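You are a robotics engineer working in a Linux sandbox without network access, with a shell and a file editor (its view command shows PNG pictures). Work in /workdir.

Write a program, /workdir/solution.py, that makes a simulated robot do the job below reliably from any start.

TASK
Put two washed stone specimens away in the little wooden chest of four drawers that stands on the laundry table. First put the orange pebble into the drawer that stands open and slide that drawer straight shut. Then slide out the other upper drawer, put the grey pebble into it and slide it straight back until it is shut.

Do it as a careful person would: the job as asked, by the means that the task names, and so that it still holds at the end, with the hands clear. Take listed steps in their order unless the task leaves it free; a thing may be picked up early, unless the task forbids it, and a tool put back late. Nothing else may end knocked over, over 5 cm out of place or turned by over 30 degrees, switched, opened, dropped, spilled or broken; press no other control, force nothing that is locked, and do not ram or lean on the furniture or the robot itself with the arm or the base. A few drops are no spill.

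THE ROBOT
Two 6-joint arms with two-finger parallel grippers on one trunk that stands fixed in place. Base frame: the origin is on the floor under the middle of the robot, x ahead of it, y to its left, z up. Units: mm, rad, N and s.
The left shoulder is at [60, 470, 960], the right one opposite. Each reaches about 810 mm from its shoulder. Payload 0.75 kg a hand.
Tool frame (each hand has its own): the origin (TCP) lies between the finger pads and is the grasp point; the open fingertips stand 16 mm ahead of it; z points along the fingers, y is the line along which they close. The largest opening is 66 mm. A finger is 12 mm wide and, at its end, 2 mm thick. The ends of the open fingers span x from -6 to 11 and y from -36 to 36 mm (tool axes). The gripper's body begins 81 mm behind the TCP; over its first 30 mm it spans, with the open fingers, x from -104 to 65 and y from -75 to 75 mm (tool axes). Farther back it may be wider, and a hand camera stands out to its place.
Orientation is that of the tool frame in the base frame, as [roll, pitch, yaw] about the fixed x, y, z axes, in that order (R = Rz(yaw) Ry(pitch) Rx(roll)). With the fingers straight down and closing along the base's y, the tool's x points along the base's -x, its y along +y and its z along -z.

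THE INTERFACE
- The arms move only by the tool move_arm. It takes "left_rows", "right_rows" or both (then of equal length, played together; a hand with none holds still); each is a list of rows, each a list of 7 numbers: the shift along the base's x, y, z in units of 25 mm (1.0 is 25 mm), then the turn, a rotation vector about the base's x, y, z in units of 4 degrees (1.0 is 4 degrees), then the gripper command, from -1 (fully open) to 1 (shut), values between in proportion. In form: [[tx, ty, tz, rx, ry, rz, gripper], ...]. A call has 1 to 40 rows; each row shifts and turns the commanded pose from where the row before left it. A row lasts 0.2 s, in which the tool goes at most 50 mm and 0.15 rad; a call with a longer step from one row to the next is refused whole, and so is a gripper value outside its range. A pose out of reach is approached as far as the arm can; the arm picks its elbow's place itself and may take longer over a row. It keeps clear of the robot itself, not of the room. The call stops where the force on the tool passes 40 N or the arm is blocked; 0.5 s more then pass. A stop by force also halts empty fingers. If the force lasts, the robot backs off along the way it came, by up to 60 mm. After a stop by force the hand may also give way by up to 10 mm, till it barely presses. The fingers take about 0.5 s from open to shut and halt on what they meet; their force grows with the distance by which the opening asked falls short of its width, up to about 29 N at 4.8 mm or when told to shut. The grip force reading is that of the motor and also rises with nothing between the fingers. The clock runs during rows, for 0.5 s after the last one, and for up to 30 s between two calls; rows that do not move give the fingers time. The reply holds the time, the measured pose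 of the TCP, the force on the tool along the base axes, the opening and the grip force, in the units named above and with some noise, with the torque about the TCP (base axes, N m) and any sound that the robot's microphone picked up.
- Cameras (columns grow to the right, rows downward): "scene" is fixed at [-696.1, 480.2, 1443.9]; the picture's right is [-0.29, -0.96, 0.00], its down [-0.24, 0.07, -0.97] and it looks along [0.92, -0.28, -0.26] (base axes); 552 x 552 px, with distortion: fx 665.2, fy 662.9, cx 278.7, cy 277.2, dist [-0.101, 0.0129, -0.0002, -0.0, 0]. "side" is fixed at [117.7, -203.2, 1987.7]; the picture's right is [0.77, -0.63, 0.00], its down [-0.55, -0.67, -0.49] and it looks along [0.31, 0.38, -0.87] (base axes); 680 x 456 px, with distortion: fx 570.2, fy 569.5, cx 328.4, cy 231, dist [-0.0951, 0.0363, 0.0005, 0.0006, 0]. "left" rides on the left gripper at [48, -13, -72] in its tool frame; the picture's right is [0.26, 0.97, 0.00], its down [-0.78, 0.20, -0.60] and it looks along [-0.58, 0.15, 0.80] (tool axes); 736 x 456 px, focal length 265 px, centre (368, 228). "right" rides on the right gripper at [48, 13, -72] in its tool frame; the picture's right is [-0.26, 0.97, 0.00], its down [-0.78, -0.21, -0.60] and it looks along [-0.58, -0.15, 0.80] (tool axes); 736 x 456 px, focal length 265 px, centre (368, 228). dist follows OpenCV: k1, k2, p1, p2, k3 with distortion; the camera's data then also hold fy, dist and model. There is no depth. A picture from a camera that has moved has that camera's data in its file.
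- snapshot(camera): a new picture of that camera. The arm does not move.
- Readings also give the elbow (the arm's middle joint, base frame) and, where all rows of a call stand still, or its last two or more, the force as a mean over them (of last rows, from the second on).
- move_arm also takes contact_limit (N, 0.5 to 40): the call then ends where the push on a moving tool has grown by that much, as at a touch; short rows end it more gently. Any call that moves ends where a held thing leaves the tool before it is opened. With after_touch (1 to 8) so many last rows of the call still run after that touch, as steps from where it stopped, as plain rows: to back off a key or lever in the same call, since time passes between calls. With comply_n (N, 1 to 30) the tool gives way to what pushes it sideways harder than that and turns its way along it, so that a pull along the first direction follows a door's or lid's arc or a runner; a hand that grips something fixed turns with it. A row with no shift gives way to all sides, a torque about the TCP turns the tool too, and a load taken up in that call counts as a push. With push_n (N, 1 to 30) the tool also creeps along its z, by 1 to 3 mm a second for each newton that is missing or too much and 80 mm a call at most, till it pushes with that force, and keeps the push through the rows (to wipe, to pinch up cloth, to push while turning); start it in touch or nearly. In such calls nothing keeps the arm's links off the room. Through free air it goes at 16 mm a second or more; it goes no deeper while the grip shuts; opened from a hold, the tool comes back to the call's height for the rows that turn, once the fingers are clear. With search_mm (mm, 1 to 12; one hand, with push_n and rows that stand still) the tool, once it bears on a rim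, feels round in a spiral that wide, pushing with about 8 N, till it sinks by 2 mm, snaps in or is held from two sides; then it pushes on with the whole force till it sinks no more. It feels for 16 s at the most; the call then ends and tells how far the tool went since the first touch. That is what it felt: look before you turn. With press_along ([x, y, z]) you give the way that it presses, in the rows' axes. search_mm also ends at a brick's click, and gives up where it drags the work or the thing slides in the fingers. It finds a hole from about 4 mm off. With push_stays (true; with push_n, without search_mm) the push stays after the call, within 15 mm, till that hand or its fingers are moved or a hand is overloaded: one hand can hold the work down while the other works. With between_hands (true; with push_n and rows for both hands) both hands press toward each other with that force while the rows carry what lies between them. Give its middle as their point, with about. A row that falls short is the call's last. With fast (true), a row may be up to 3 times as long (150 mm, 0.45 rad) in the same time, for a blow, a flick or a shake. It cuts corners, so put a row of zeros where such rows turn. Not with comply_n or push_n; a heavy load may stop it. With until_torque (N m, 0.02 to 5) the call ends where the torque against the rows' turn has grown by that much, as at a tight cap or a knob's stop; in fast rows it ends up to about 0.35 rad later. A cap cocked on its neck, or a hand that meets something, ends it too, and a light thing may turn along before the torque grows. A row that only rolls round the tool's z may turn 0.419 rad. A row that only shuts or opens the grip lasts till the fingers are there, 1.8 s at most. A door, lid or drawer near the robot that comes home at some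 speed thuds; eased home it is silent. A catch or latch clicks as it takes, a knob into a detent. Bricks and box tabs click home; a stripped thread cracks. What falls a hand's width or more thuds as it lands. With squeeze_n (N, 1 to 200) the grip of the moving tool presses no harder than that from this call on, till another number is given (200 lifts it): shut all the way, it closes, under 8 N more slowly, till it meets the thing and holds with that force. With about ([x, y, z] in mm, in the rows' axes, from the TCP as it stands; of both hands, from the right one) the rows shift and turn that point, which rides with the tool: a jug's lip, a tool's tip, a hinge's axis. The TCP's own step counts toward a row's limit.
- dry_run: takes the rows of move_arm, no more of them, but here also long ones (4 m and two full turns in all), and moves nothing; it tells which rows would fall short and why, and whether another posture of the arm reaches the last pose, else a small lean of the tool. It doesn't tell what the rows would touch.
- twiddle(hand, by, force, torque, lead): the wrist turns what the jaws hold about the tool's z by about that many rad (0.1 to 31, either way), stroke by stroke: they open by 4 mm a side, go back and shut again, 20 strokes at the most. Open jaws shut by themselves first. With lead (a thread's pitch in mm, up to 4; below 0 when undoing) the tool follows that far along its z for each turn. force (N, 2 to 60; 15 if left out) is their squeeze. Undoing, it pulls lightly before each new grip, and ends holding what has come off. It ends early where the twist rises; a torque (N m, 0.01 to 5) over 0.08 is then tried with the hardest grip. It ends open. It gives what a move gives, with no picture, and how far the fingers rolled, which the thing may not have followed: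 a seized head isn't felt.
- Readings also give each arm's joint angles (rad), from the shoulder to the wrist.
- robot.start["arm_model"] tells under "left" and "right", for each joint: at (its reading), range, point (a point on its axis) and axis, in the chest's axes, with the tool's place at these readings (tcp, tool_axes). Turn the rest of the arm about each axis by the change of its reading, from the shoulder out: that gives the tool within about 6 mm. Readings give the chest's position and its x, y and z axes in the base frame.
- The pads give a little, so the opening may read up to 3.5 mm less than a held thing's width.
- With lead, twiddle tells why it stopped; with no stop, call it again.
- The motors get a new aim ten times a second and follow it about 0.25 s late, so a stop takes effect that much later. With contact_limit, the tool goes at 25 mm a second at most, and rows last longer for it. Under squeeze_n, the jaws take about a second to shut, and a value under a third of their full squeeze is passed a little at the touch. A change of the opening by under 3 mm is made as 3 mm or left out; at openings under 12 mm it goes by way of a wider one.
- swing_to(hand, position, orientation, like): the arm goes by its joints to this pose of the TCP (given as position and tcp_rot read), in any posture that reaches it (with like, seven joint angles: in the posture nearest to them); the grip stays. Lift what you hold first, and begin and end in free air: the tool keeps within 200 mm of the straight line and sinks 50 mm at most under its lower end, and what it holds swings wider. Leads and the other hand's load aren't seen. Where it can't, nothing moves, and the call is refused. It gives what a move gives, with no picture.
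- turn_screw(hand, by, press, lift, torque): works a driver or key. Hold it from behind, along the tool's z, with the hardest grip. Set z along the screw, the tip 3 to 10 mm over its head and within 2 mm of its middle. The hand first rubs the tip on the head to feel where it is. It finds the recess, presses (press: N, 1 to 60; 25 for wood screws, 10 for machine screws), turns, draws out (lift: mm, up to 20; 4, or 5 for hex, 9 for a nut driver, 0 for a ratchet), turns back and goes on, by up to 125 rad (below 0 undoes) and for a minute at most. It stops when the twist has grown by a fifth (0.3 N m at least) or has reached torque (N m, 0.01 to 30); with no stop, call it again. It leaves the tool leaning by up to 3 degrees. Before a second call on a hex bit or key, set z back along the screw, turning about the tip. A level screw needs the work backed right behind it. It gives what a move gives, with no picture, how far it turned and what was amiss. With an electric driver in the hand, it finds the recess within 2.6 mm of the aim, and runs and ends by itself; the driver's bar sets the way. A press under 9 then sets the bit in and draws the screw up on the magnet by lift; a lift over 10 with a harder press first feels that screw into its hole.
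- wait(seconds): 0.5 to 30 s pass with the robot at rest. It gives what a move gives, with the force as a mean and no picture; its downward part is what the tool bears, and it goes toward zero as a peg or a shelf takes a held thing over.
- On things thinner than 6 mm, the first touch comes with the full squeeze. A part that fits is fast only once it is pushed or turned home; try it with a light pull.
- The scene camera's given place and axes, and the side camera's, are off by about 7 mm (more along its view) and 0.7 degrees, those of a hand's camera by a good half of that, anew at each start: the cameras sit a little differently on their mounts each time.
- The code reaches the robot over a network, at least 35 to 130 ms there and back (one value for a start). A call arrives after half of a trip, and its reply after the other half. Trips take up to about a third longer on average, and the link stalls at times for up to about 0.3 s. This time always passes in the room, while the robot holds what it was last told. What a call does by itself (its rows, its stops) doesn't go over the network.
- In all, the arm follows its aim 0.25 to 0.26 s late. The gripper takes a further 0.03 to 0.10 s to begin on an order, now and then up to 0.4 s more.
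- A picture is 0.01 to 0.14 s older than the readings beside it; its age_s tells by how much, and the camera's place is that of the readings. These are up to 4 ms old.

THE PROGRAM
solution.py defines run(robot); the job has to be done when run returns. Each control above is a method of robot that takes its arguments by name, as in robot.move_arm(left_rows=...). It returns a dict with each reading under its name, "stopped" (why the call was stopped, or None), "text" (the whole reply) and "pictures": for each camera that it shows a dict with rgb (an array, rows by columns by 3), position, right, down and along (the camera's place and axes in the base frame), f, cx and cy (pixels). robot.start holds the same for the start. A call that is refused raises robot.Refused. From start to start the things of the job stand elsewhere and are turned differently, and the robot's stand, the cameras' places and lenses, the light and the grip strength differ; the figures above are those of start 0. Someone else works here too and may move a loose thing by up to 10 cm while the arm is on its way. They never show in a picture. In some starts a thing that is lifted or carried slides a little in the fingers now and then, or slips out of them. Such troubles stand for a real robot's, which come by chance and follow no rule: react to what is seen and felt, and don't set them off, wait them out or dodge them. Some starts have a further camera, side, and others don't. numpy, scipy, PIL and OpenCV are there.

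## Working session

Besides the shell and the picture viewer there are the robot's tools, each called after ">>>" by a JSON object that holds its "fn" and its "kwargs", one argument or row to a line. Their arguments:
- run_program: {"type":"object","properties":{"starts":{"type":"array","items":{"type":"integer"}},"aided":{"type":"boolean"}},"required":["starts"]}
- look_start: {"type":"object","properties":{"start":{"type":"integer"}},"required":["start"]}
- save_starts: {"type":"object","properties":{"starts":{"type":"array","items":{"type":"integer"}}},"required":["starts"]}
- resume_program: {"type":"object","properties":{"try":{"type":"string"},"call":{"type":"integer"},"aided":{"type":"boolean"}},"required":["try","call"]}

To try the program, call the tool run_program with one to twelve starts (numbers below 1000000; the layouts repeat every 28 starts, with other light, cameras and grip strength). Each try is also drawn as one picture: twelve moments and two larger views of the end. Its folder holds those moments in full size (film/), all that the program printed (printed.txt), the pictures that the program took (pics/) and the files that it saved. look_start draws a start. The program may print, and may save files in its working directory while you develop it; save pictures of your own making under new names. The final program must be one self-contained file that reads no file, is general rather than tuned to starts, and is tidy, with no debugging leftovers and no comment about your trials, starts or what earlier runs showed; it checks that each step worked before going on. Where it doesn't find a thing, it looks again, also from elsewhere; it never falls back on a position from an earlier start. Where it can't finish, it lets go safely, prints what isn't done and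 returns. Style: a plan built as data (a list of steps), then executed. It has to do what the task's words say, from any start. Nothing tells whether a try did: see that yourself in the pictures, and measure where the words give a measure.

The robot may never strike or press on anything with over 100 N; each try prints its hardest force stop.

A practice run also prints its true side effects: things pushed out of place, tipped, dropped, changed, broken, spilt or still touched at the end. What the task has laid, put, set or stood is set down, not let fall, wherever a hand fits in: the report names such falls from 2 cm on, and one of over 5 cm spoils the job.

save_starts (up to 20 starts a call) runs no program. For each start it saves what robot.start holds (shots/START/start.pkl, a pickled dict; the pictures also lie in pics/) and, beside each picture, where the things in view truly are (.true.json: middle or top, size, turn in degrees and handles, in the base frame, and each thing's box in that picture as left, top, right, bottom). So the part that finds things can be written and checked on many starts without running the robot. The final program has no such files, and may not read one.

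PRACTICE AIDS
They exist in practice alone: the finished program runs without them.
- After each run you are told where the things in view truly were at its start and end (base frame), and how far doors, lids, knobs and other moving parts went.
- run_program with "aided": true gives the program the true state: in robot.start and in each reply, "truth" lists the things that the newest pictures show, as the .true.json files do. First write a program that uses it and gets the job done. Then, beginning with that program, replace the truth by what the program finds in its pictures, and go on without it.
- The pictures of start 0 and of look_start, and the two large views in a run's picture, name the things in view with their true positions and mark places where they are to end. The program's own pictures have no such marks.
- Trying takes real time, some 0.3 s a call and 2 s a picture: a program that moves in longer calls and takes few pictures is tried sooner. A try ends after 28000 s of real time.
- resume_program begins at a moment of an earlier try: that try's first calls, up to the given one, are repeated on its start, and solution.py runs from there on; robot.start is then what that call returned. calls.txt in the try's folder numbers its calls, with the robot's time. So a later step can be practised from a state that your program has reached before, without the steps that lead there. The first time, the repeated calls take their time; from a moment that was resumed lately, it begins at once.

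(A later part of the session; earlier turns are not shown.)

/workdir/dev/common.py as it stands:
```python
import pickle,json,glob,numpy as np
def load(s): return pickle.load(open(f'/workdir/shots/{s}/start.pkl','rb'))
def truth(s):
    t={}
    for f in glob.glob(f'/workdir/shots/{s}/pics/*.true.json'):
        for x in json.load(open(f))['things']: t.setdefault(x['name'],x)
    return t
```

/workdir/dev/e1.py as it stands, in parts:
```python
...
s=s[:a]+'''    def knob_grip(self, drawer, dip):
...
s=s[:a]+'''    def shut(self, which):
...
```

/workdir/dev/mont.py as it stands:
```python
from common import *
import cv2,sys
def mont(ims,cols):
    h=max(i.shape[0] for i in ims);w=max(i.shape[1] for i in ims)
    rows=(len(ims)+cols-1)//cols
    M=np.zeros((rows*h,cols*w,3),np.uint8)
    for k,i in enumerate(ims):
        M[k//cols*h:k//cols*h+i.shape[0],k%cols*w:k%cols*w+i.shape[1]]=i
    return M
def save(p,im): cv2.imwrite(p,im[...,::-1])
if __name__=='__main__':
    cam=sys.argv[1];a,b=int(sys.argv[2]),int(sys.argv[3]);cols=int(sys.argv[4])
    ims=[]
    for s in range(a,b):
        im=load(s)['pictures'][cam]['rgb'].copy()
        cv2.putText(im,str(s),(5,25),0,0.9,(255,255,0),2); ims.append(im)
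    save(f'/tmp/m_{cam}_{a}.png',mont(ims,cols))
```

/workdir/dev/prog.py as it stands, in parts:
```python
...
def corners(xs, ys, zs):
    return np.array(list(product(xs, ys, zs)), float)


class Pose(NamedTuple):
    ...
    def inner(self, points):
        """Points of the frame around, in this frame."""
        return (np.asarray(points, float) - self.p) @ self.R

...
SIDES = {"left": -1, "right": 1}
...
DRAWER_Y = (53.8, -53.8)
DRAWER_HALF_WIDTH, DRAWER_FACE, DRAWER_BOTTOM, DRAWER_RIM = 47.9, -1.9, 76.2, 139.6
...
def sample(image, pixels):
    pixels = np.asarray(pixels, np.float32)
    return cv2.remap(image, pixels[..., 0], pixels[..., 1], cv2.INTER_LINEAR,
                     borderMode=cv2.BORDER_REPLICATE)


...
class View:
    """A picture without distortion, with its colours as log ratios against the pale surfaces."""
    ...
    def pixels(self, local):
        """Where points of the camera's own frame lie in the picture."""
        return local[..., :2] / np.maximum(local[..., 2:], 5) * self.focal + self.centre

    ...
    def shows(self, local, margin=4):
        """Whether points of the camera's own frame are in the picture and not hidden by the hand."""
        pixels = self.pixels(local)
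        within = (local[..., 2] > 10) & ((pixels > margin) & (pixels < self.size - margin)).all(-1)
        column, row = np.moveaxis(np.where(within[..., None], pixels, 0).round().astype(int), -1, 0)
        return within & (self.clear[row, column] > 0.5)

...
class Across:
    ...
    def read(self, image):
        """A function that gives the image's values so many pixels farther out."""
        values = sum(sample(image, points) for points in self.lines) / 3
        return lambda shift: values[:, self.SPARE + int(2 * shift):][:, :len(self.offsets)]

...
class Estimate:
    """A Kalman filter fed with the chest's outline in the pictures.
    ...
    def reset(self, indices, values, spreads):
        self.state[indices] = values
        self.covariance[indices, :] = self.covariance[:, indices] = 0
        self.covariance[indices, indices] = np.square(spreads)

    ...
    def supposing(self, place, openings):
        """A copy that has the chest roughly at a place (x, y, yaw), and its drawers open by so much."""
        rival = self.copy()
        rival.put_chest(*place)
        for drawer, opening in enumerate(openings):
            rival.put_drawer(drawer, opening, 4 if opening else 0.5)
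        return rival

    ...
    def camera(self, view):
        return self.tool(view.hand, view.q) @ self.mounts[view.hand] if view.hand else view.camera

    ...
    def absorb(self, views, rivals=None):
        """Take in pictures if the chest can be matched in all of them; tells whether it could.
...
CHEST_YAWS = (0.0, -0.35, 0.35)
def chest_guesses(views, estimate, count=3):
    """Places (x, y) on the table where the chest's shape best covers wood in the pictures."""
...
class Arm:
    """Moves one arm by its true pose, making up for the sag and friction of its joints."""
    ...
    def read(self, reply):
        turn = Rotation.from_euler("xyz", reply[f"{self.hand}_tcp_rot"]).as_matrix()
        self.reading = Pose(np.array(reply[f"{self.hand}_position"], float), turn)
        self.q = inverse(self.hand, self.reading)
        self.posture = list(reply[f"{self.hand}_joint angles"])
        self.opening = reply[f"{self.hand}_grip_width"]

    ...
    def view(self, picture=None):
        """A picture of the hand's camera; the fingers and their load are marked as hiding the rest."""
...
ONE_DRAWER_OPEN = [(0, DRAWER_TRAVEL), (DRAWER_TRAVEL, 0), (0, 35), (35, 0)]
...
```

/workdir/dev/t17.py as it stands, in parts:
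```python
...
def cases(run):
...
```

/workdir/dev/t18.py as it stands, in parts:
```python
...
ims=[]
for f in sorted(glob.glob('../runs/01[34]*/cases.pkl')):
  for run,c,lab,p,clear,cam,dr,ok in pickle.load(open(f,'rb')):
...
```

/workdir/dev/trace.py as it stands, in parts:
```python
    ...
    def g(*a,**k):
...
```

View /workdir/dev/out.png

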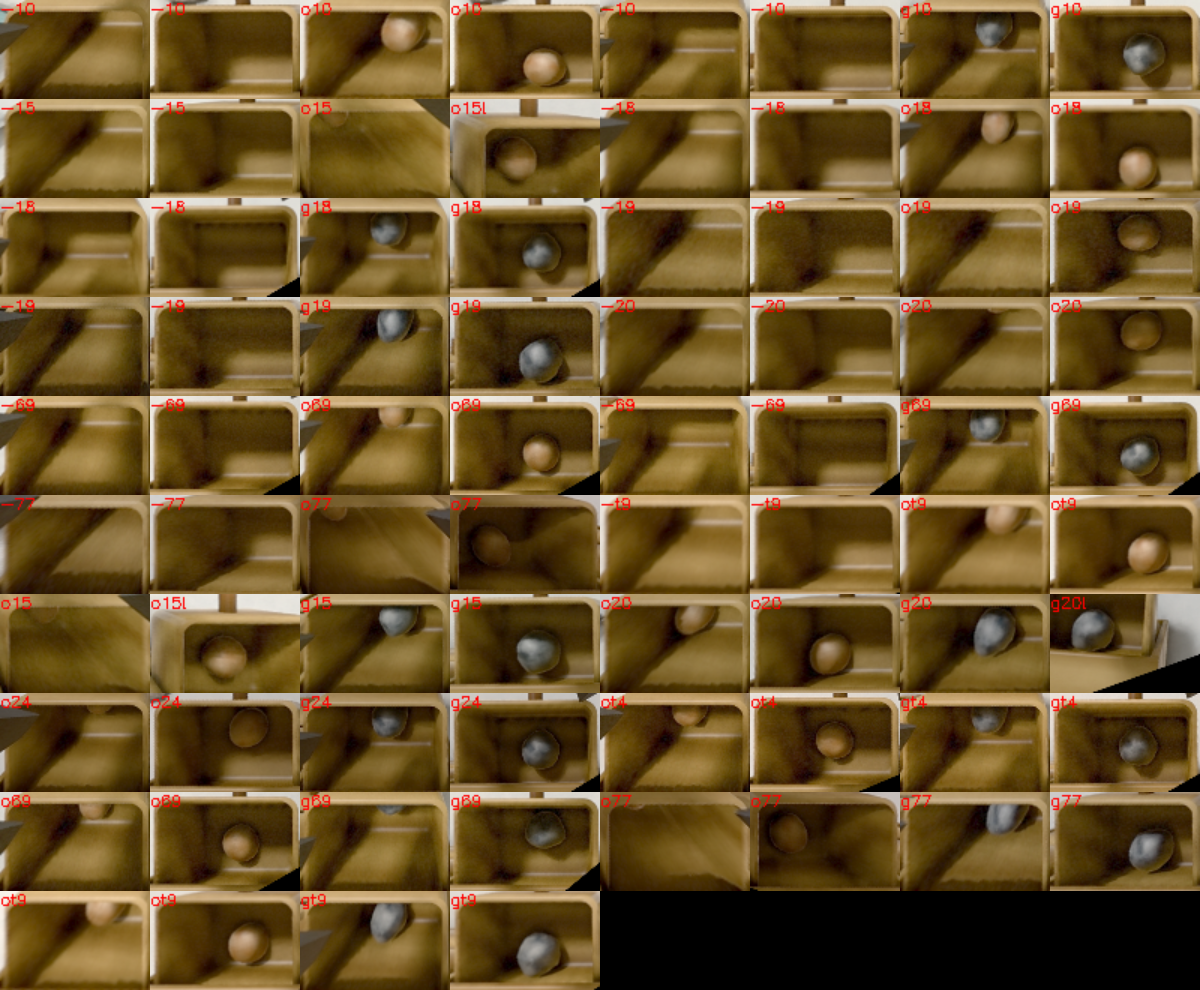

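```bash
cd /workdir/dev; cat > t23.py <<'E'
from dv import *
import glob
ims=[]
C=[]
for f in sorted(glob.glob('../runs/01[34]*/cases.pkl')):
  C+=pickle.load(open(f,'rb'))[1::2]
for run,c,lab,p,clear,cam,dr,ok in C:
    v=View(p);g=corners(np.arange(-60,6,1.),DRAWER_Y[dr]+np.arange(-50,50,1.),[DRAWER_RIM]);u=v.pixels(cam.inner(g)).reshape(66,100,2).astype('f4')
    R,G,B=cv2.split(cv2.GaussianBlur(p['rgb'].astype('f4'),(0,0),1.5))
    r,g_,b=np.log(R+4),np.log(G+4),np.log(B+4)
    f=sample((r-g_)-.25*(g_-b),u);f=f-np.median(f)
    f2=sample((r-g_),u);f2=f2-np.median(f2)
    col=np.vstack([np.clip(128+f*500,0,255),np.clip(128+f2*500,0,255)]).astype('u1');col=np.dstack([col]*3);cv2.putText(col,lab+run[-2:]+('' if ok else '!'),(0,9),0,.35,(255,0,0))
    ims.append(cv2.resize(col,None,fx=1.3,fy=1.3))
save('out.png',mont(ims,9))
E
python3 t23.py
```

```text
(no output)
```

View /workdir/dev/out.png

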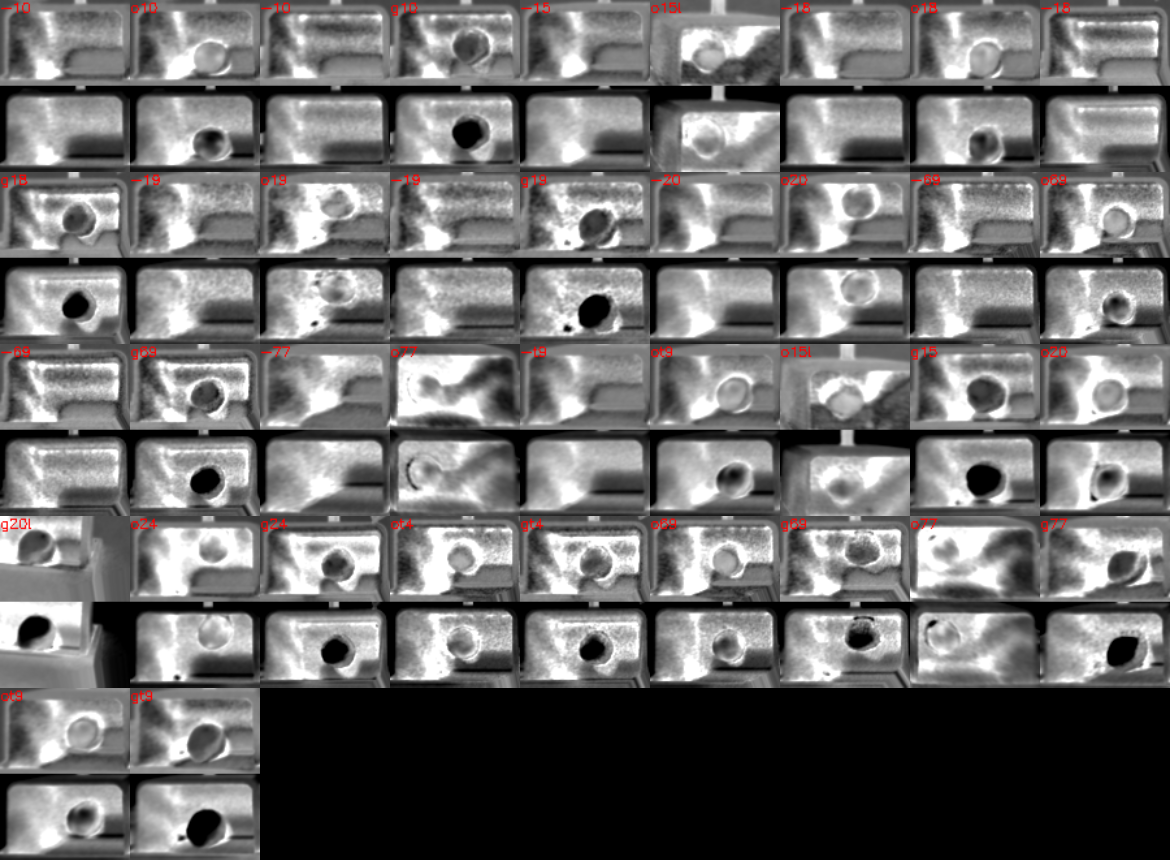

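```bash
cd /workdir/dev; cat > t19.py <<'E'
from dv import *
import glob
def roundness(view,camera,drawer,image,cap,k=1.0,tol=3):
    xs,ys=np.arange(-50,-1.),np.arange(-42,43.)
    local=camera.inner(corners(xs,ys+DRAWER_Y[drawer],[DRAWER_RIM])).reshape(len(xs),len(ys),3)
    flat=cv2.GaussianBlur(sample(image,view.pixels(local)),(0,0),0.7)
    dx,dy=np.gradient(flat)*view.shows(local)
    best=0
    A=np.arange(20)*np.pi/10
    edges=[np.pad(cv2.dilate(np.clip((np.abs(dx*np.cos(a)+dy*np.sin(a))-k*np.abs(dy*np.cos(a)-dx*np.sin(a)))/cap,0,1),np.ones((tol,tol))),20) for a in A]
    for radius in range(10,17):
        votes=np.mean([np.roll(e,(round(radius*np.cos(a)),round(radius*np.sin(a))),(0,1)) for e,a in zip(edges,A)],0)
        best=max(best,votes.max())
    return best
R={}
for f in sorted(glob.glob('../runs/*/cases.pkl')):
  for i,(run,c,lab,p,clear,cam,dr,ok) in enumerate(pickle.load(open(f,'rb'))):
    if run<'013' : continue
    v=View(p);v.clear=clear.astype('f4');lin=np.exp(.5*v.light)
    R.setdefault((i%2,lab),[]).append([roundness(v,cam,dr,*im) for im in ((v.light,.08),(v.light,.15),(v.light,.1,2),(lin,.03),(lin,.05),(lin,.03,2))])
np.set_printoptions(precision=2)
for k in sorted(R):
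    print(k)
    for r in np.array(R[k]).T: print('  ',np.sort(r))
E
python3 t19.py
```

```text
(0, '-')
   [0.61 0.71 0.72 0.72 0.73 0.75 0.8  0.86 0.86 0.88 0.89 0.92]
   [0.5  0.51 0.51 0.52 0.52 0.54 0.57 0.65 0.67 0.68 0.68 0.7 ]
   [0.44 0.49 0.52 0.52 0.53 0.56 0.56 0.66 0.66 0.67 0.72 0.73]
   [0.43 0.44 0.45 0.48 0.53 0.57 0.59 0.63 0.67 0.69 0.7  0.72]
   [0.33 0.33 0.36 0.37 0.41 0.41 0.46 0.47 0.49 0.51 0.51 0.53]
   [0.35 0.36 0.37 0.38 0.42 0.47 0.5  0.55 0.57 0.58 0.59 0.6 ]
(0, 'g')
   [0.84 0.88 0.92 0.95 0.99 0.99 1.   1.   1.   1.   1.  ]
   [0.67 0.67 0.82 0.83 0.91 0.91 0.93 0.97 0.97 0.98 0.99]
   [0.61 0.71 0.79 0.82 0.87 0.89 0.95 0.95 0.96 0.96 0.96]
   [0.71 0.72 0.83 0.85 0.88 0.9  0.95 0.97 0.98 0.98 0.99]
   [0.49 0.64 0.7  0.72 0.74 0.77 0.82 0.84 0.86 0.91 0.95]
   [0.58 0.59 0.71 0.76 0.78 0.79 0.84 0.9  0.92 0.94 0.94]
(0, 'o')
   [0.64 0.65 0.7  0.74 0.76 0.78 0.78 0.79 0.8  0.81 0.84 0.88 0.88 1.   1.  ]
   [0.38 0.42 0.44 0.45 0.57 0.59 0.62 0.63 0.64 0.65 0.68 0.72 0.77 0.96 1.  ]
   [0.46 0.47 0.51 0.52 0.55 0.56 0.61 0.62 0.63 0.64 0.67 0.68 0.71 0.96 1.  ]
   [0.33 0.37 0.41 0.45 0.48 0.5  0.61 0.62 0.64 0.65 0.7  0.73 0.75 1.   1.  ]
   [0.2  0.23 0.27 0.29 0.34 0.34 0.48 0.52 0.55 0.59 0.59 0.59 0.64 0.94 1.  ]
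   [0.29 0.32 0.35 0.39 0.4  0.43 0.5  0.53 0.57 0.57 0.59 0.62 0.62 0.95 1.  ]
(1, '-')
   [0.68 0.69 0.75 0.76 0.76 0.76 0.77 0.77 0.78 0.79 0.82 0.85]
   [0.46 0.62 0.67 0.68 0.69 0.7  0.7  0.7  0.7  0.71 0.72 0.72]
   [0.51 0.58 0.61 0.62 0.62 0.62 0.64 0.64 0.64 0.65 0.66 0.7 ]
   [0.44 0.58 0.59 0.62 0.71 0.72 0.72 0.72 0.72 0.73 0.73 0.74]
   [0.33 0.39 0.45 0.46 0.54 0.55 0.55 0.57 0.57 0.59 0.59 0.6 ]
   [0.39 0.46 0.49 0.5  0.56 0.58 0.58 0.58 0.58 0.59 0.59 0.63]
(1, 'g')
   [1. 1. 1. 1. 1. 1. 1. 1. 1. 1. 1.]
   [0.92 0.95 0.95 0.96 0.97 0.97 0.97 0.99 0.99 0.99 1.  ]
   [0.97 0.97 0.97 0.98 0.98 0.98 0.98 0.98 0.99 0.99 1.  ]
   [0.82 0.89 0.93 0.95 0.95 0.96 0.97 0.98 0.98 0.99 1.  ]
   [0.6  0.73 0.79 0.82 0.85 0.88 0.89 0.9  0.91 0.93 0.94]
   [0.68 0.84 0.89 0.89 0.89 0.9  0.91 0.92 0.93 0.93 0.93]
(1, 'o')
   [0.97 0.99 1.   1.   1.   1.   1.   1.   1.   1.   1.   1.   1.   1.   1.  ]
   [0.82 0.86 0.93 0.94 0.94 0.95 0.96 0.98 0.98 1.   1.   1.   1.   1.   1.  ]
   [0.88 0.91 0.92 0.96 0.96 0.97 0.99 1.   1.   1.   1.   1.   1.   1.   1.  ]
   [0.62 0.65 0.84 0.85 0.9  0.91 0.91 0.93 0.99 1.   1.   1.   1.   1.   1.  ]
   [0.41 0.44 0.62 0.72 0.72 0.74 0.74 0.76 0.89 0.93 0.94 0.96 0.98 0.98 1.  ]
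   [0.56 0.59 0.78 0.8  0.81 0.84 0.88 0.88 0.94 0.97 0.99 1.   1.   1.   1.  ]
```

```bash
cd /workdir; grep -h descent runs/014*/trace.txt | awk '{print $(NF-2),$NF}' | tr '\n' ' '; sed -n 1,200p runs/014_start20/trace.txt | cut -c1-210 | head -70
```

```text
right 37 right 37 left 21 left 21 left 40 left 40 left 21 left 21 left 23 left 23 left 12 left 12 left 24 left 23 left 12 left 12 left 26 left 26 left 18 left 18 right 41 right 41 left 36 left 36 left 37 left 37 left 23 left 23 # Notes (dev only)
[  0     0s] > survey_chest 
[  0     0s]  > find_chest  left [4..(35 0)]
[  9    12s]      absorb True 3 (np.int64(247), np.float64(8.5))
[  9    12s]   - lock_chest  (view view view) [4..(35 0)] => True chest [536.8  24.2 900. ] yaw -5.3 o [-0.2 54.9] dragged 0 TRUE upper right:55.0 upper left :0.0
[  9    12s]  < find_chest  left [4..(35 0)] => None chest [536.8  24.2 900. ] yaw -5.3 o [-0.2 54.9]
[  9    12s] < survey_chest  => None chest [536.8  24.2 900. ] yaw -5.3 o [-0.2 54.9]
[  9    12s] > stow  orange pebble open
[  9    12s]  > find_pebble  orange pebble
[ 11    18s]   - spot  view orange pebble 0.3 => stone[ 273.5 -183.8  910. ][20.  30.6 40.7]s0.89 
[ 11    18s]  < find_pebble  orange pebble => stone[ 273.5 -183.8  910. ][20.  30.6 40.7]s0.89 chest [536.8  24.2 900. ] yaw -5.3 o [-0.2 54.9]
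[ 11    18s]  > pick  orange pebble stone[ 273.5 -183.8  910. ][20.  30.6 40.7]s0.89 (left right)
[ 11    18s]   - plan_grasp left stone[ 273.5 -183.8  910. ][20.  30.6 40.7]  => pose[ 275.3 -179.4  916. ]t50 
[ 11    18s]   - plan_grasp left stone[ 273.5 -183.8  910. ][20.  30.6 40.7]  => pose[ 275.3 -179.4  916. ]t50 
[ 13    23s]   - spot  view orange pebble 0.1 => stone[ 274.9 -186.1  910. ][20.  32.1 39.6]s0.88 
[ 13    23s]   - plan_grasp left stone[ 274.9 -186.1  910. ][20.  32.1 39.6]  => pose[ 276.7 -181.6  916. ]t50 
[ 14    25s]   - follow left free lag [ 0.3 -2.7  1.5 -0.3  0.3 -0.2] w 58.0 F [-14.8, 23.1, -0.3] q2 0.94
[ 15    25s]   - spot  view orange pebble 0.1 => stone[ 277.5 -180.8  910. ][20.  28.8 44. ]s0.68 
[ 21    33s]   - open_to left 0 => None lag [ 0.2  0.7 -3.   0.4 -0.3 -0. ] w 29.3 F [7.0, -2.7, 9.8] q2 0.78
[ 23    38s]  ! pick  orange pebble stone[ 273.5 -183.8  910. ][20.  30.6 40.7]s0.89 (left right) Trouble('the orange pebble slipped out')
[ 23    38s] ! stow  orange pebble open Trouble('the orange pebble slipped out')
[ 23    38s] > stow  orange pebble open
[ 23    38s]  > find_pebble  orange pebble
[ 26    43s]   - spot  view orange pebble 0.3 => stone[ 288.3 -132.   910. ][20.  31.8 36. ]s0.95 
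[ 26    43s]  < find_pebble  orange pebble => stone[ 288.3 -132.   910. ][20.  31.8 36. ]s0.95 chest [536.8  24.2 900. ] yaw -5.3 o [-0.2 54.9]
[ 26    43s]  > pick  orange pebble stone[ 288.3 -132.   910. ][20.  31.8 36. ]s0.95 (left right)
[ 26    43s]   - plan_grasp left stone[ 288.3 -132.   910. ][20.  31.8 36. ]  => pose[ 289.1 -129.7  917.3]t30 
[ 26    43s]   - plan_grasp left stone[ 288.3 -132.   910. ][20.  31.8 36. ]  => pose[ 289.1 -129.7  917.3]t30 
[ 28    47s]   - spot  view orange pebble 0.1 => stone[ 291.  -130.5  910. ][20.  30.7 36.4]s0.90 
[ 28    47s]   - plan_grasp left stone[ 291.  -130.5  910. ][20.  30.7 36.4]  => pose[ 291.8 -128.2  917.3]t30 
[ 30    48s]   - spot  view orange pebble 0.1 => stone[ 292.6 -128.5  910. ][20.  29.9 42.9]s0.80 
[ 36    57s]   - open_to left 0 => None lag [ 0.2 -0.3 -2.  -0.   0.2  0.2] w 30.4 F [-9.2, 16.7, 0.1] q2 0.77
[ 37    60s]  < pick  orange pebble stone[ 288.3 -132.   910. ][20.  31.8 36. ]s0.95 (left right) => left chest [536.8  24.2 900. ] yaw -5.3 o [-0.2 54.9]
[ 37    60s]  > lower_into  left 1
[ 39    64s]      absorb True 1 (np.int64(193), np.float64(0.0))
[ 39    64s]   - check_chest  left => None chest [536.9  24.8 899.9] yaw -5.2 o [-0.2 54.9] dragged 0 TRUE upper right:55.0 upper left :0.0
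[ 39    64s]   - descent left fall 40
[ 40    67s]   - follow left free lag [-0.9  1.   3.3 -0.5 -0.5  0.1] w 30.4 F [-17.3, 19.6, -7.0] q2 0.68
[ 41    67s]      absorb True 1 (np.int64(141), np.float64(23.1))
[ 41    67s]   - check_chest  left => None chest [537.   25.7 900.1] yaw -4.8 o [-0.2 54.9] dragged 0 TRUE upper right:55.0 upper left :0.0
[ 41    67s]   - descent left fall 40
[ 46    75s]   - follow left touch lag [ 1.5  0.7  1.6 -0.3 -0.2 -0.1] w 30.4 F [-20.6, 24.6, -8.8] q2 0.67
[ 47    76s]   - open_to left 37.4 => None lag [0.5 3.5 2.6 0.4 0.3 0.2] w 37.4 F [12.8, -14.7, 8.8] q2 0.68
[ 48    80s]  < lower_into  left 1 => None chest [537.   25.7 900.1] yaw -4.8 o [-0.2 54.9]
[ 50    83s]     absorb True 1 (np.int64(266), np.float64(1.8))
[ 52    90s]     absorb True 1 (np.int64(214), np.float64(7.1))
[ 52    90s]  - lies_in  left orange pebble 1 => True chest [536.8  27.  900.1] yaw -4.8 o [-0.3 54.8] dragged 0 TRUE upper right:54.8 upper left :0.0
[ 52    90s] < stow  orange pebble open => None chest [536.8  27.  900.1] yaw -4.8 o [-0.3 54.8]
[ 54   100s]  - follow left free lag [ 3.8 -2.3  2.8 -0.2 -0.5  0.2] w 26.1 F [-8.1, 18.3, 0.9] q2 1.41
[ 55   100s]     absorb True 1 (np.int64(117), np.float64(4.199999999999999))
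[ 55   100s]  - check_chest  left => None chest [536.1  27.7 900.6] yaw -4.6 o [-0.3 54.8] dragged 0 TRUE upper right:54.8 upper left :0.0
[ 61   110s]  - open_to left 0 => None lag [-0.3  1.5 -0.8  0.5  0.3  0. ] w 10.4 F [11.0, -19.6, -0.6] q2 1.27
[ 62   112s]  - follow left touch lag [  0.5   1.4 -16.4   1.    1.8   0.3] w 10.1 F [2.0, -8.2, 10.4] q2 1.28
[ 63   113s]  - follow left touch lag [  2.    1.3 -16.5   0.7   1.6   0.5] w 10.1 F [-12.1, 16.8, 6.9] q2 1.26
[ 64   115s]  - follow left touch lag [  1.2   1.4 -16.5   0.6   1.6   0.5] w 10.1 F [-12.7, 17.8, 7.8] q2 1.23
[ 65   116s]  - follow left touch lag [  1.3   1.2 -16.5   0.6   1.6   0.6] w 10.1 F [-13.6, 18.0, 7.4] q2 1.21
[ 66   117s]  - follow left touch lag [ -0.    1.6 -16.2   0.5   1.6   0.6] w 10.1 F [-13.8, 18.5, 8.1] q2 1.18
[ 67   119s]  - follow left touch lag [  1.3   1.  -16.4   0.4   1.4   0.5] w 10.1 F [-13.8, 18.9, 7.6] q2 1.17
[ 68   120s]  - follow left touch lag [  1.5   1.3 -16.5   0.4   1.3   0.5] w 10.4 F [-14.6, 19.1, 6.0] q2 1.13
[ 69   121s]  - follow left touch lag [  1.8   1.  -16.7   0.5   1.3   0.5] w 10.4 F [-14.3, 18.4, 6.9] q2 1.11
[ 70   123s]  - follow left touch lag [-0.5  0.1 -0.7  0.   0.   0.1] w 10.4 F [14.9, -22.6, -0.7] q2 1.11
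[ 71   124s]  - open_to left 26.0 => None lag [ 1.2  1.6 -0.9 -0.5 -0.1  0.5] w 26.4 F [3.8, -5.0, -6.6] q2 1.11
[ 74   132s]     absorb True 1 (np.int64(226), np.float64(0.0))
[ 74   132s]  - measure_drawer  left 1 [ 518.4  -26.1 1011.8] => None chest [536.4  26.4 900.5] yaw -4.7 o [-0.4  3.4] dragged 0 TRUE upper right:4.0 upper left :0.0
[ 74   132s] - move_knob  left arr 1 -50.8 16.0 => True chest [536.4  26.4 900.5] yaw -4.7 o [-0.4  3.4] dragged 0 TRUE upper right:4.0 upper left :0.0
[ 74   132s] > shut  open
[ 74   132s]  > slide  left arr 1 0
[ 76   138s]       absorb True 1 (np.int64(127), np.float64(3.2999999999999994))
[ 76   138s]    - check_chest  left => None chest [535.9  27.  900.6] yaw -4.5 o [-0.4  3.5] dragged 0 TRUE upper right:4.0 upper left :0.0
[ 80   145s]    - open_to left 0 => None lag [-0.6  0.3 -1.3 -0.3  0.4  0.2] w 10.4 F [12.6, -22.8, -0.6] q2 1.09
[ 81   147s]    - follow left touch lag [  0.3   0.6 -16.7   0.2   1.6   0.3] w 10.1 F [4.3, -7.5, 9.8] q2 1.10
```

```bash
cd /workdir/dev; cat > t24.py <<'E'
from dv import *
import glob,os
sp=[float(x) for x in sys.argv[1:3]]
Estimate.put_chest=lambda s,x,y,yaw:s.reset([0,1,3],[x,y,yaw],[sp[0],sp[0],sp[1]])
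for f in sorted(glob.glob('../runs/01[134]*/log.pkl')):
    st,L=pickle.load(open(f,'rb'))
    class R: start=st
    E=Estimate();arms={h:Arm(R,h,E) for h in SIDES};V={'left':[],'right':[]}
    for h in SIDES: arms[h].view(st['pictures'][h])
    for n,k,r in L:
        if not isinstance(r,dict): continue
        if n!='snapshot':
            for a in arms.values(): a.read(r)
        elif k['camera']=='left' and len(V['left'])<3: V['left'].append(arms['left'].view(r['pictures']['left']))
    V=V['left'];t=time.time();g=chest_guesses(V,E,2)
    ok=E.absorb(V,[E.supposing((*p,y),s) for p,y,s in product(g,CHEST_YAWS,ONE_DRAWER_OPEN)])
    print(f[8:-8],ok,g[0],E.state[:3],'yaw %.1f'%np.degrees(E.yaw),E.openings,np.degrees(E.state[6:12]),E.state[12:15],'%.0fs'%(time.time()-t),flush=True)
E
export OMP_NUM_THREADS=1 OPENBLAS_NUM_THREADS=1; (timeout 560 python3 t24.py 20 .12 > /tmp/a.txt 2>&1 &) ; timeout 560 python3 t24.py 120 .3 > /tmp/b.txt 2>&1; sleep 5; cat /tmp/a.txt; echo; cat /tmp/b.txt
```

```text
011_start62 True [552. 166.] [571.5 168.8 900.2] yaw -0.1 [-0.3 54.8] [ 0.7 -0.1 -0.1 -1.5 -0.3 -0.3] [-0.8 -0.1 -0.2] 2s
011_start69 True [608. 222.] [624.9 217.9 899.9] yaw -0.3 [-0.2 55. ] [ 0.2 -0.2  0.1  0.1 -1.3  0.9] [-0.7  0.2  0.1] 2s
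011_start71 True [566.  68.] [567.8  68.4 900.4] yaw -0.2 [-0.2 54.8] [ 0.  -0.  -0.4  0.1  1.4 -0.6] [-0.1 -0.  -0.4] 2s
011_start77 True [622.  12.] [621.9  20.1 900.5] yaw 0.1 [-0.2 55. ] [ 0.3 -0.1 -0.2 -1.1  0.  -3.1] [-0.  -0.3 -0.5] 2s
013_start10 True [566. 124.] [569.5 116.6 900.6] yaw -0.1 [-0.3 54.8] [-0.4 -0.2 -0.1  1.8  0.6 -3. ] [-0.1  0.3 -0.6] 2s
013_start15 True [580.  54.] [564.4  61.6 900. ] yaw -1.1 [-0.2 54.8] [ 0.7 -0.  -0.3  0.2  1.3 -0.9] [ 0.6 -0.3 -0. ] 2s
013_start18 True [552. 180.] [579.  175.  900.8] yaw 0.2 [-0.3 55. ] [ 0.5 -0.2 -0.1 -2.5 -1.5 -1.3] [-1.1  0.2 -0.8] 2s
013_start19 True [608. 124.] [627.3 119.9 901.1] yaw 0.1 [-0.3 54.6] [ 0.5 -0.1 -0.4 -1.1 -1.6  1.3] [-0.8  0.2 -1.1] 2s
013_start20 True [566.  82.] [569.9  66.3 900.4] yaw -0.6 [-0.2 54.9] [-0.6 -0.2  0.1  2.2 -0.2  3.6] [-0.2  0.6 -0.4] 2s
013_start69 True [608. 222.] [609.5 177.  899.7] yaw -4.2 [-0.2 55. ] [ 3.8 -0.1 -0.1  0.3 -1.5  0.6] [ 0.5 -3.2  0.3] 2s
013_start77 True [608.  12.] [618.6  17.4 900.5] yaw -0.1 [-0.3 55. ] [ 0.7 -0.2 -0.2 -1.1  0.1 -3.1] [-0.4 -0.2 -0.5] 1s
013_start9 True [608. 124.] [625.6 123.  901.3] yaw -0.0 [-0.3 54.9] [ 0.5 -0.2 -0.1 -2.5 -0.9 -0.4] [-0.7  0.  -1.3] 2s
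014_start15 True [580.  54.] [568.3  67.  900. ] yaw -0.3 [-0.2 54.8] [ 0.2 -0.  -0.3  0.1  1.3 -0.6] [ 0.5 -0.5 -0. ] 2s
014_start20 True [580.  68.] [536.8  24.2 900. ] yaw -5.3 [-0.2 54.9] [ 3.7 -0.   0.   2.4 -0.4  3.2] [-1.1 -2.2 -0. ] 2s
014_start24 True [566. 180.] [572.6 170.5 899.7] yaw -0.2 [-0.2 55. ] [-0.2 -0.2  0.1  0.5 -0.5  2.4] [-0.3  0.4  0.3] 2s
014_start4 True [566. 166.] [566.4 157.6 900.5] yaw -1.1 [-0.2 54.7] [ 0.5 -0.2 -0.2  2.  -0.4  0.7] [-0.   0.3 -0.5] 2s
014_start69 True [608. 222.] [624.8 217.9 899.9] yaw -0.3 [-0.2 54.9] [ 0.2 -0.2  0.1  0.1 -1.3  0.9] [-0.7  0.2  0.1] 2s
014_start77 True [608.  12.] [618.6  18.  900.5] yaw -0.1 [-0.3 55. ] [ 0.7 -0.2 -0.1 -1.2  0.2 -3. ] [-0.4 -0.2 -0.5] 2s
014_start9 True [608. 124.] [625.6 123.  901.3] yaw 0.0 [-0.3 55. ] [ 0.5 -0.2 -0.1 -2.5 -0.9 -0.4] [-0.7  0.  -1.3] 2s

011_start62 True [552. 166.] [575.1 173.5 900.2] yaw 0.5 [-0.3 54.8] [ 0.2 -0.1 -0.1 -1.5 -0.3 -0.3] [-0.  -0.  -0.2] 4s
011_start69 True [608. 222.] [626.5 219.2 899.9] yaw -0.2 [-0.2 55. ] [ 0.  -0.2  0.1  0.1 -1.3  0.9] [-0.   0.   0.1] 4s
011_start71 True [566.  68.] [568.7  69.4 900.4] yaw -0.1 [-0.2 54.8] [-0.1 -0.  -0.4  0.1  1.4 -0.6] [-0.  -0.  -0.4] 3s
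011_start77 True [622.  12.] [626.5  26.4 900.5] yaw 0.8 [-0.2 55. ] [-0.3 -0.1 -0.2 -1.1  0.  -3.1] [-0.  -0.  -0.5] 3s
013_start10 True [566. 124.] [569.1 115.2 900.6] yaw -0.2 [-0.3 54.8] [-0.3 -0.2 -0.1  1.9  0.6 -3. ] [-0.   0.  -0.6] 3s
013_start15 True [580.  54.] [570.6  71.5 900.1] yaw 0.1 [-0.3 54.8] [-0.2 -0.1 -0.3  0.1  1.3 -0.6] [ 0.  -0.  -0.1] 4s
013_start18 True [552. 180.] [583.  179.2 900.8] yaw 0.7 [-0.3 55. ] [ 0.  -0.2 -0.2 -2.5 -1.6 -1.3] [-0.  -0.1 -0.8] 4s
013_start19 True [608. 124.] [629.6 121.6 901. ] yaw 0.3 [-0.3 54.6] [ 0.2 -0.1 -0.4 -1.1 -1.7  1.3] [-0.  0. -1.] 3s
013_start20 True [566.  82.] [564.9  58.8 900.3] yaw -1.4 [-0.2 54.9] [ 0.1 -0.1  0.1  2.3 -0.2  3.5] [ 0.   0.  -0.3] 3s
013_start69 True [608. 222.] [626.5 219.3 899.9] yaw -0.1 [-0.2 54.9] [ 0.  -0.2  0.   0.1 -1.3  0.9] [-0.   0.   0.1] 4s
013_start77 True [608.  12.] [627.7  28.7 900.5] yaw 1.0 [-0.3 55. ] [-0.4 -0.2 -0.2 -1.1  0.2 -3.1] [-0.  -0.  -0.5] 3s
013_start9 True [608. 124.] [629.6 127.8 901.3] yaw 0.5 [-0.3 55. ] [ 0.  -0.2 -0.2 -2.5 -0.9 -0.4] [ 0.  -0.1 -1.3] 4s
014_start15 True [580.  54.] [567.9  68.  900.1] yaw -0.3 [-0.2 54.8] [ 0.1 -0.1 -0.3  0.1  1.3 -0.6] [ 0.  -0.  -0.1] 4s
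014_start20 True [580.  68.] [563.4  57.  900.2] yaw -1.6 [-0.2 54.9] [ 0.3 -0.1  0.1  2.3 -0.3  3.5] [ 0.   0.  -0.2] 3s
014_start24 True [566. 180.] [570.2 165.1 899.7] yaw -0.8 [-0.2 55. ] [ 0.3 -0.1  0.1  0.6 -0.5  2.4] [-0.   0.   0.3] 3s
014_start4 True [566. 166.] [569.3 162.2 900.5] yaw -0.5 [-0.2 54.6] [-0.  -0.1 -0.2  2.  -0.4  0.8] [-0.   0.  -0.5] 4s
014_start69 True [608. 222.] [626.4 219.3 899.9] yaw -0.1 [-0.2 54.9] [ 0.  -0.2  0.   0.1 -1.3  0.9] [-0.   0.   0.1] 4s
014_start77 True [608.  12.] [625.1  25.9 900.6] yaw 0.7 [-0.3 55. ] [-0.1 -0.2 -0.1 -1.2  0.2 -3. ] [-0.  -0.  -0.6] 3s
014_start9 True [608. 124.] [630.5 129.8 901.3] yaw 0.7 [-0.3 54.9] [-0.1 -0.2 -0.1 -2.5 -0.9 -0.4] [-0.  -0.  -1.3] 3s
```

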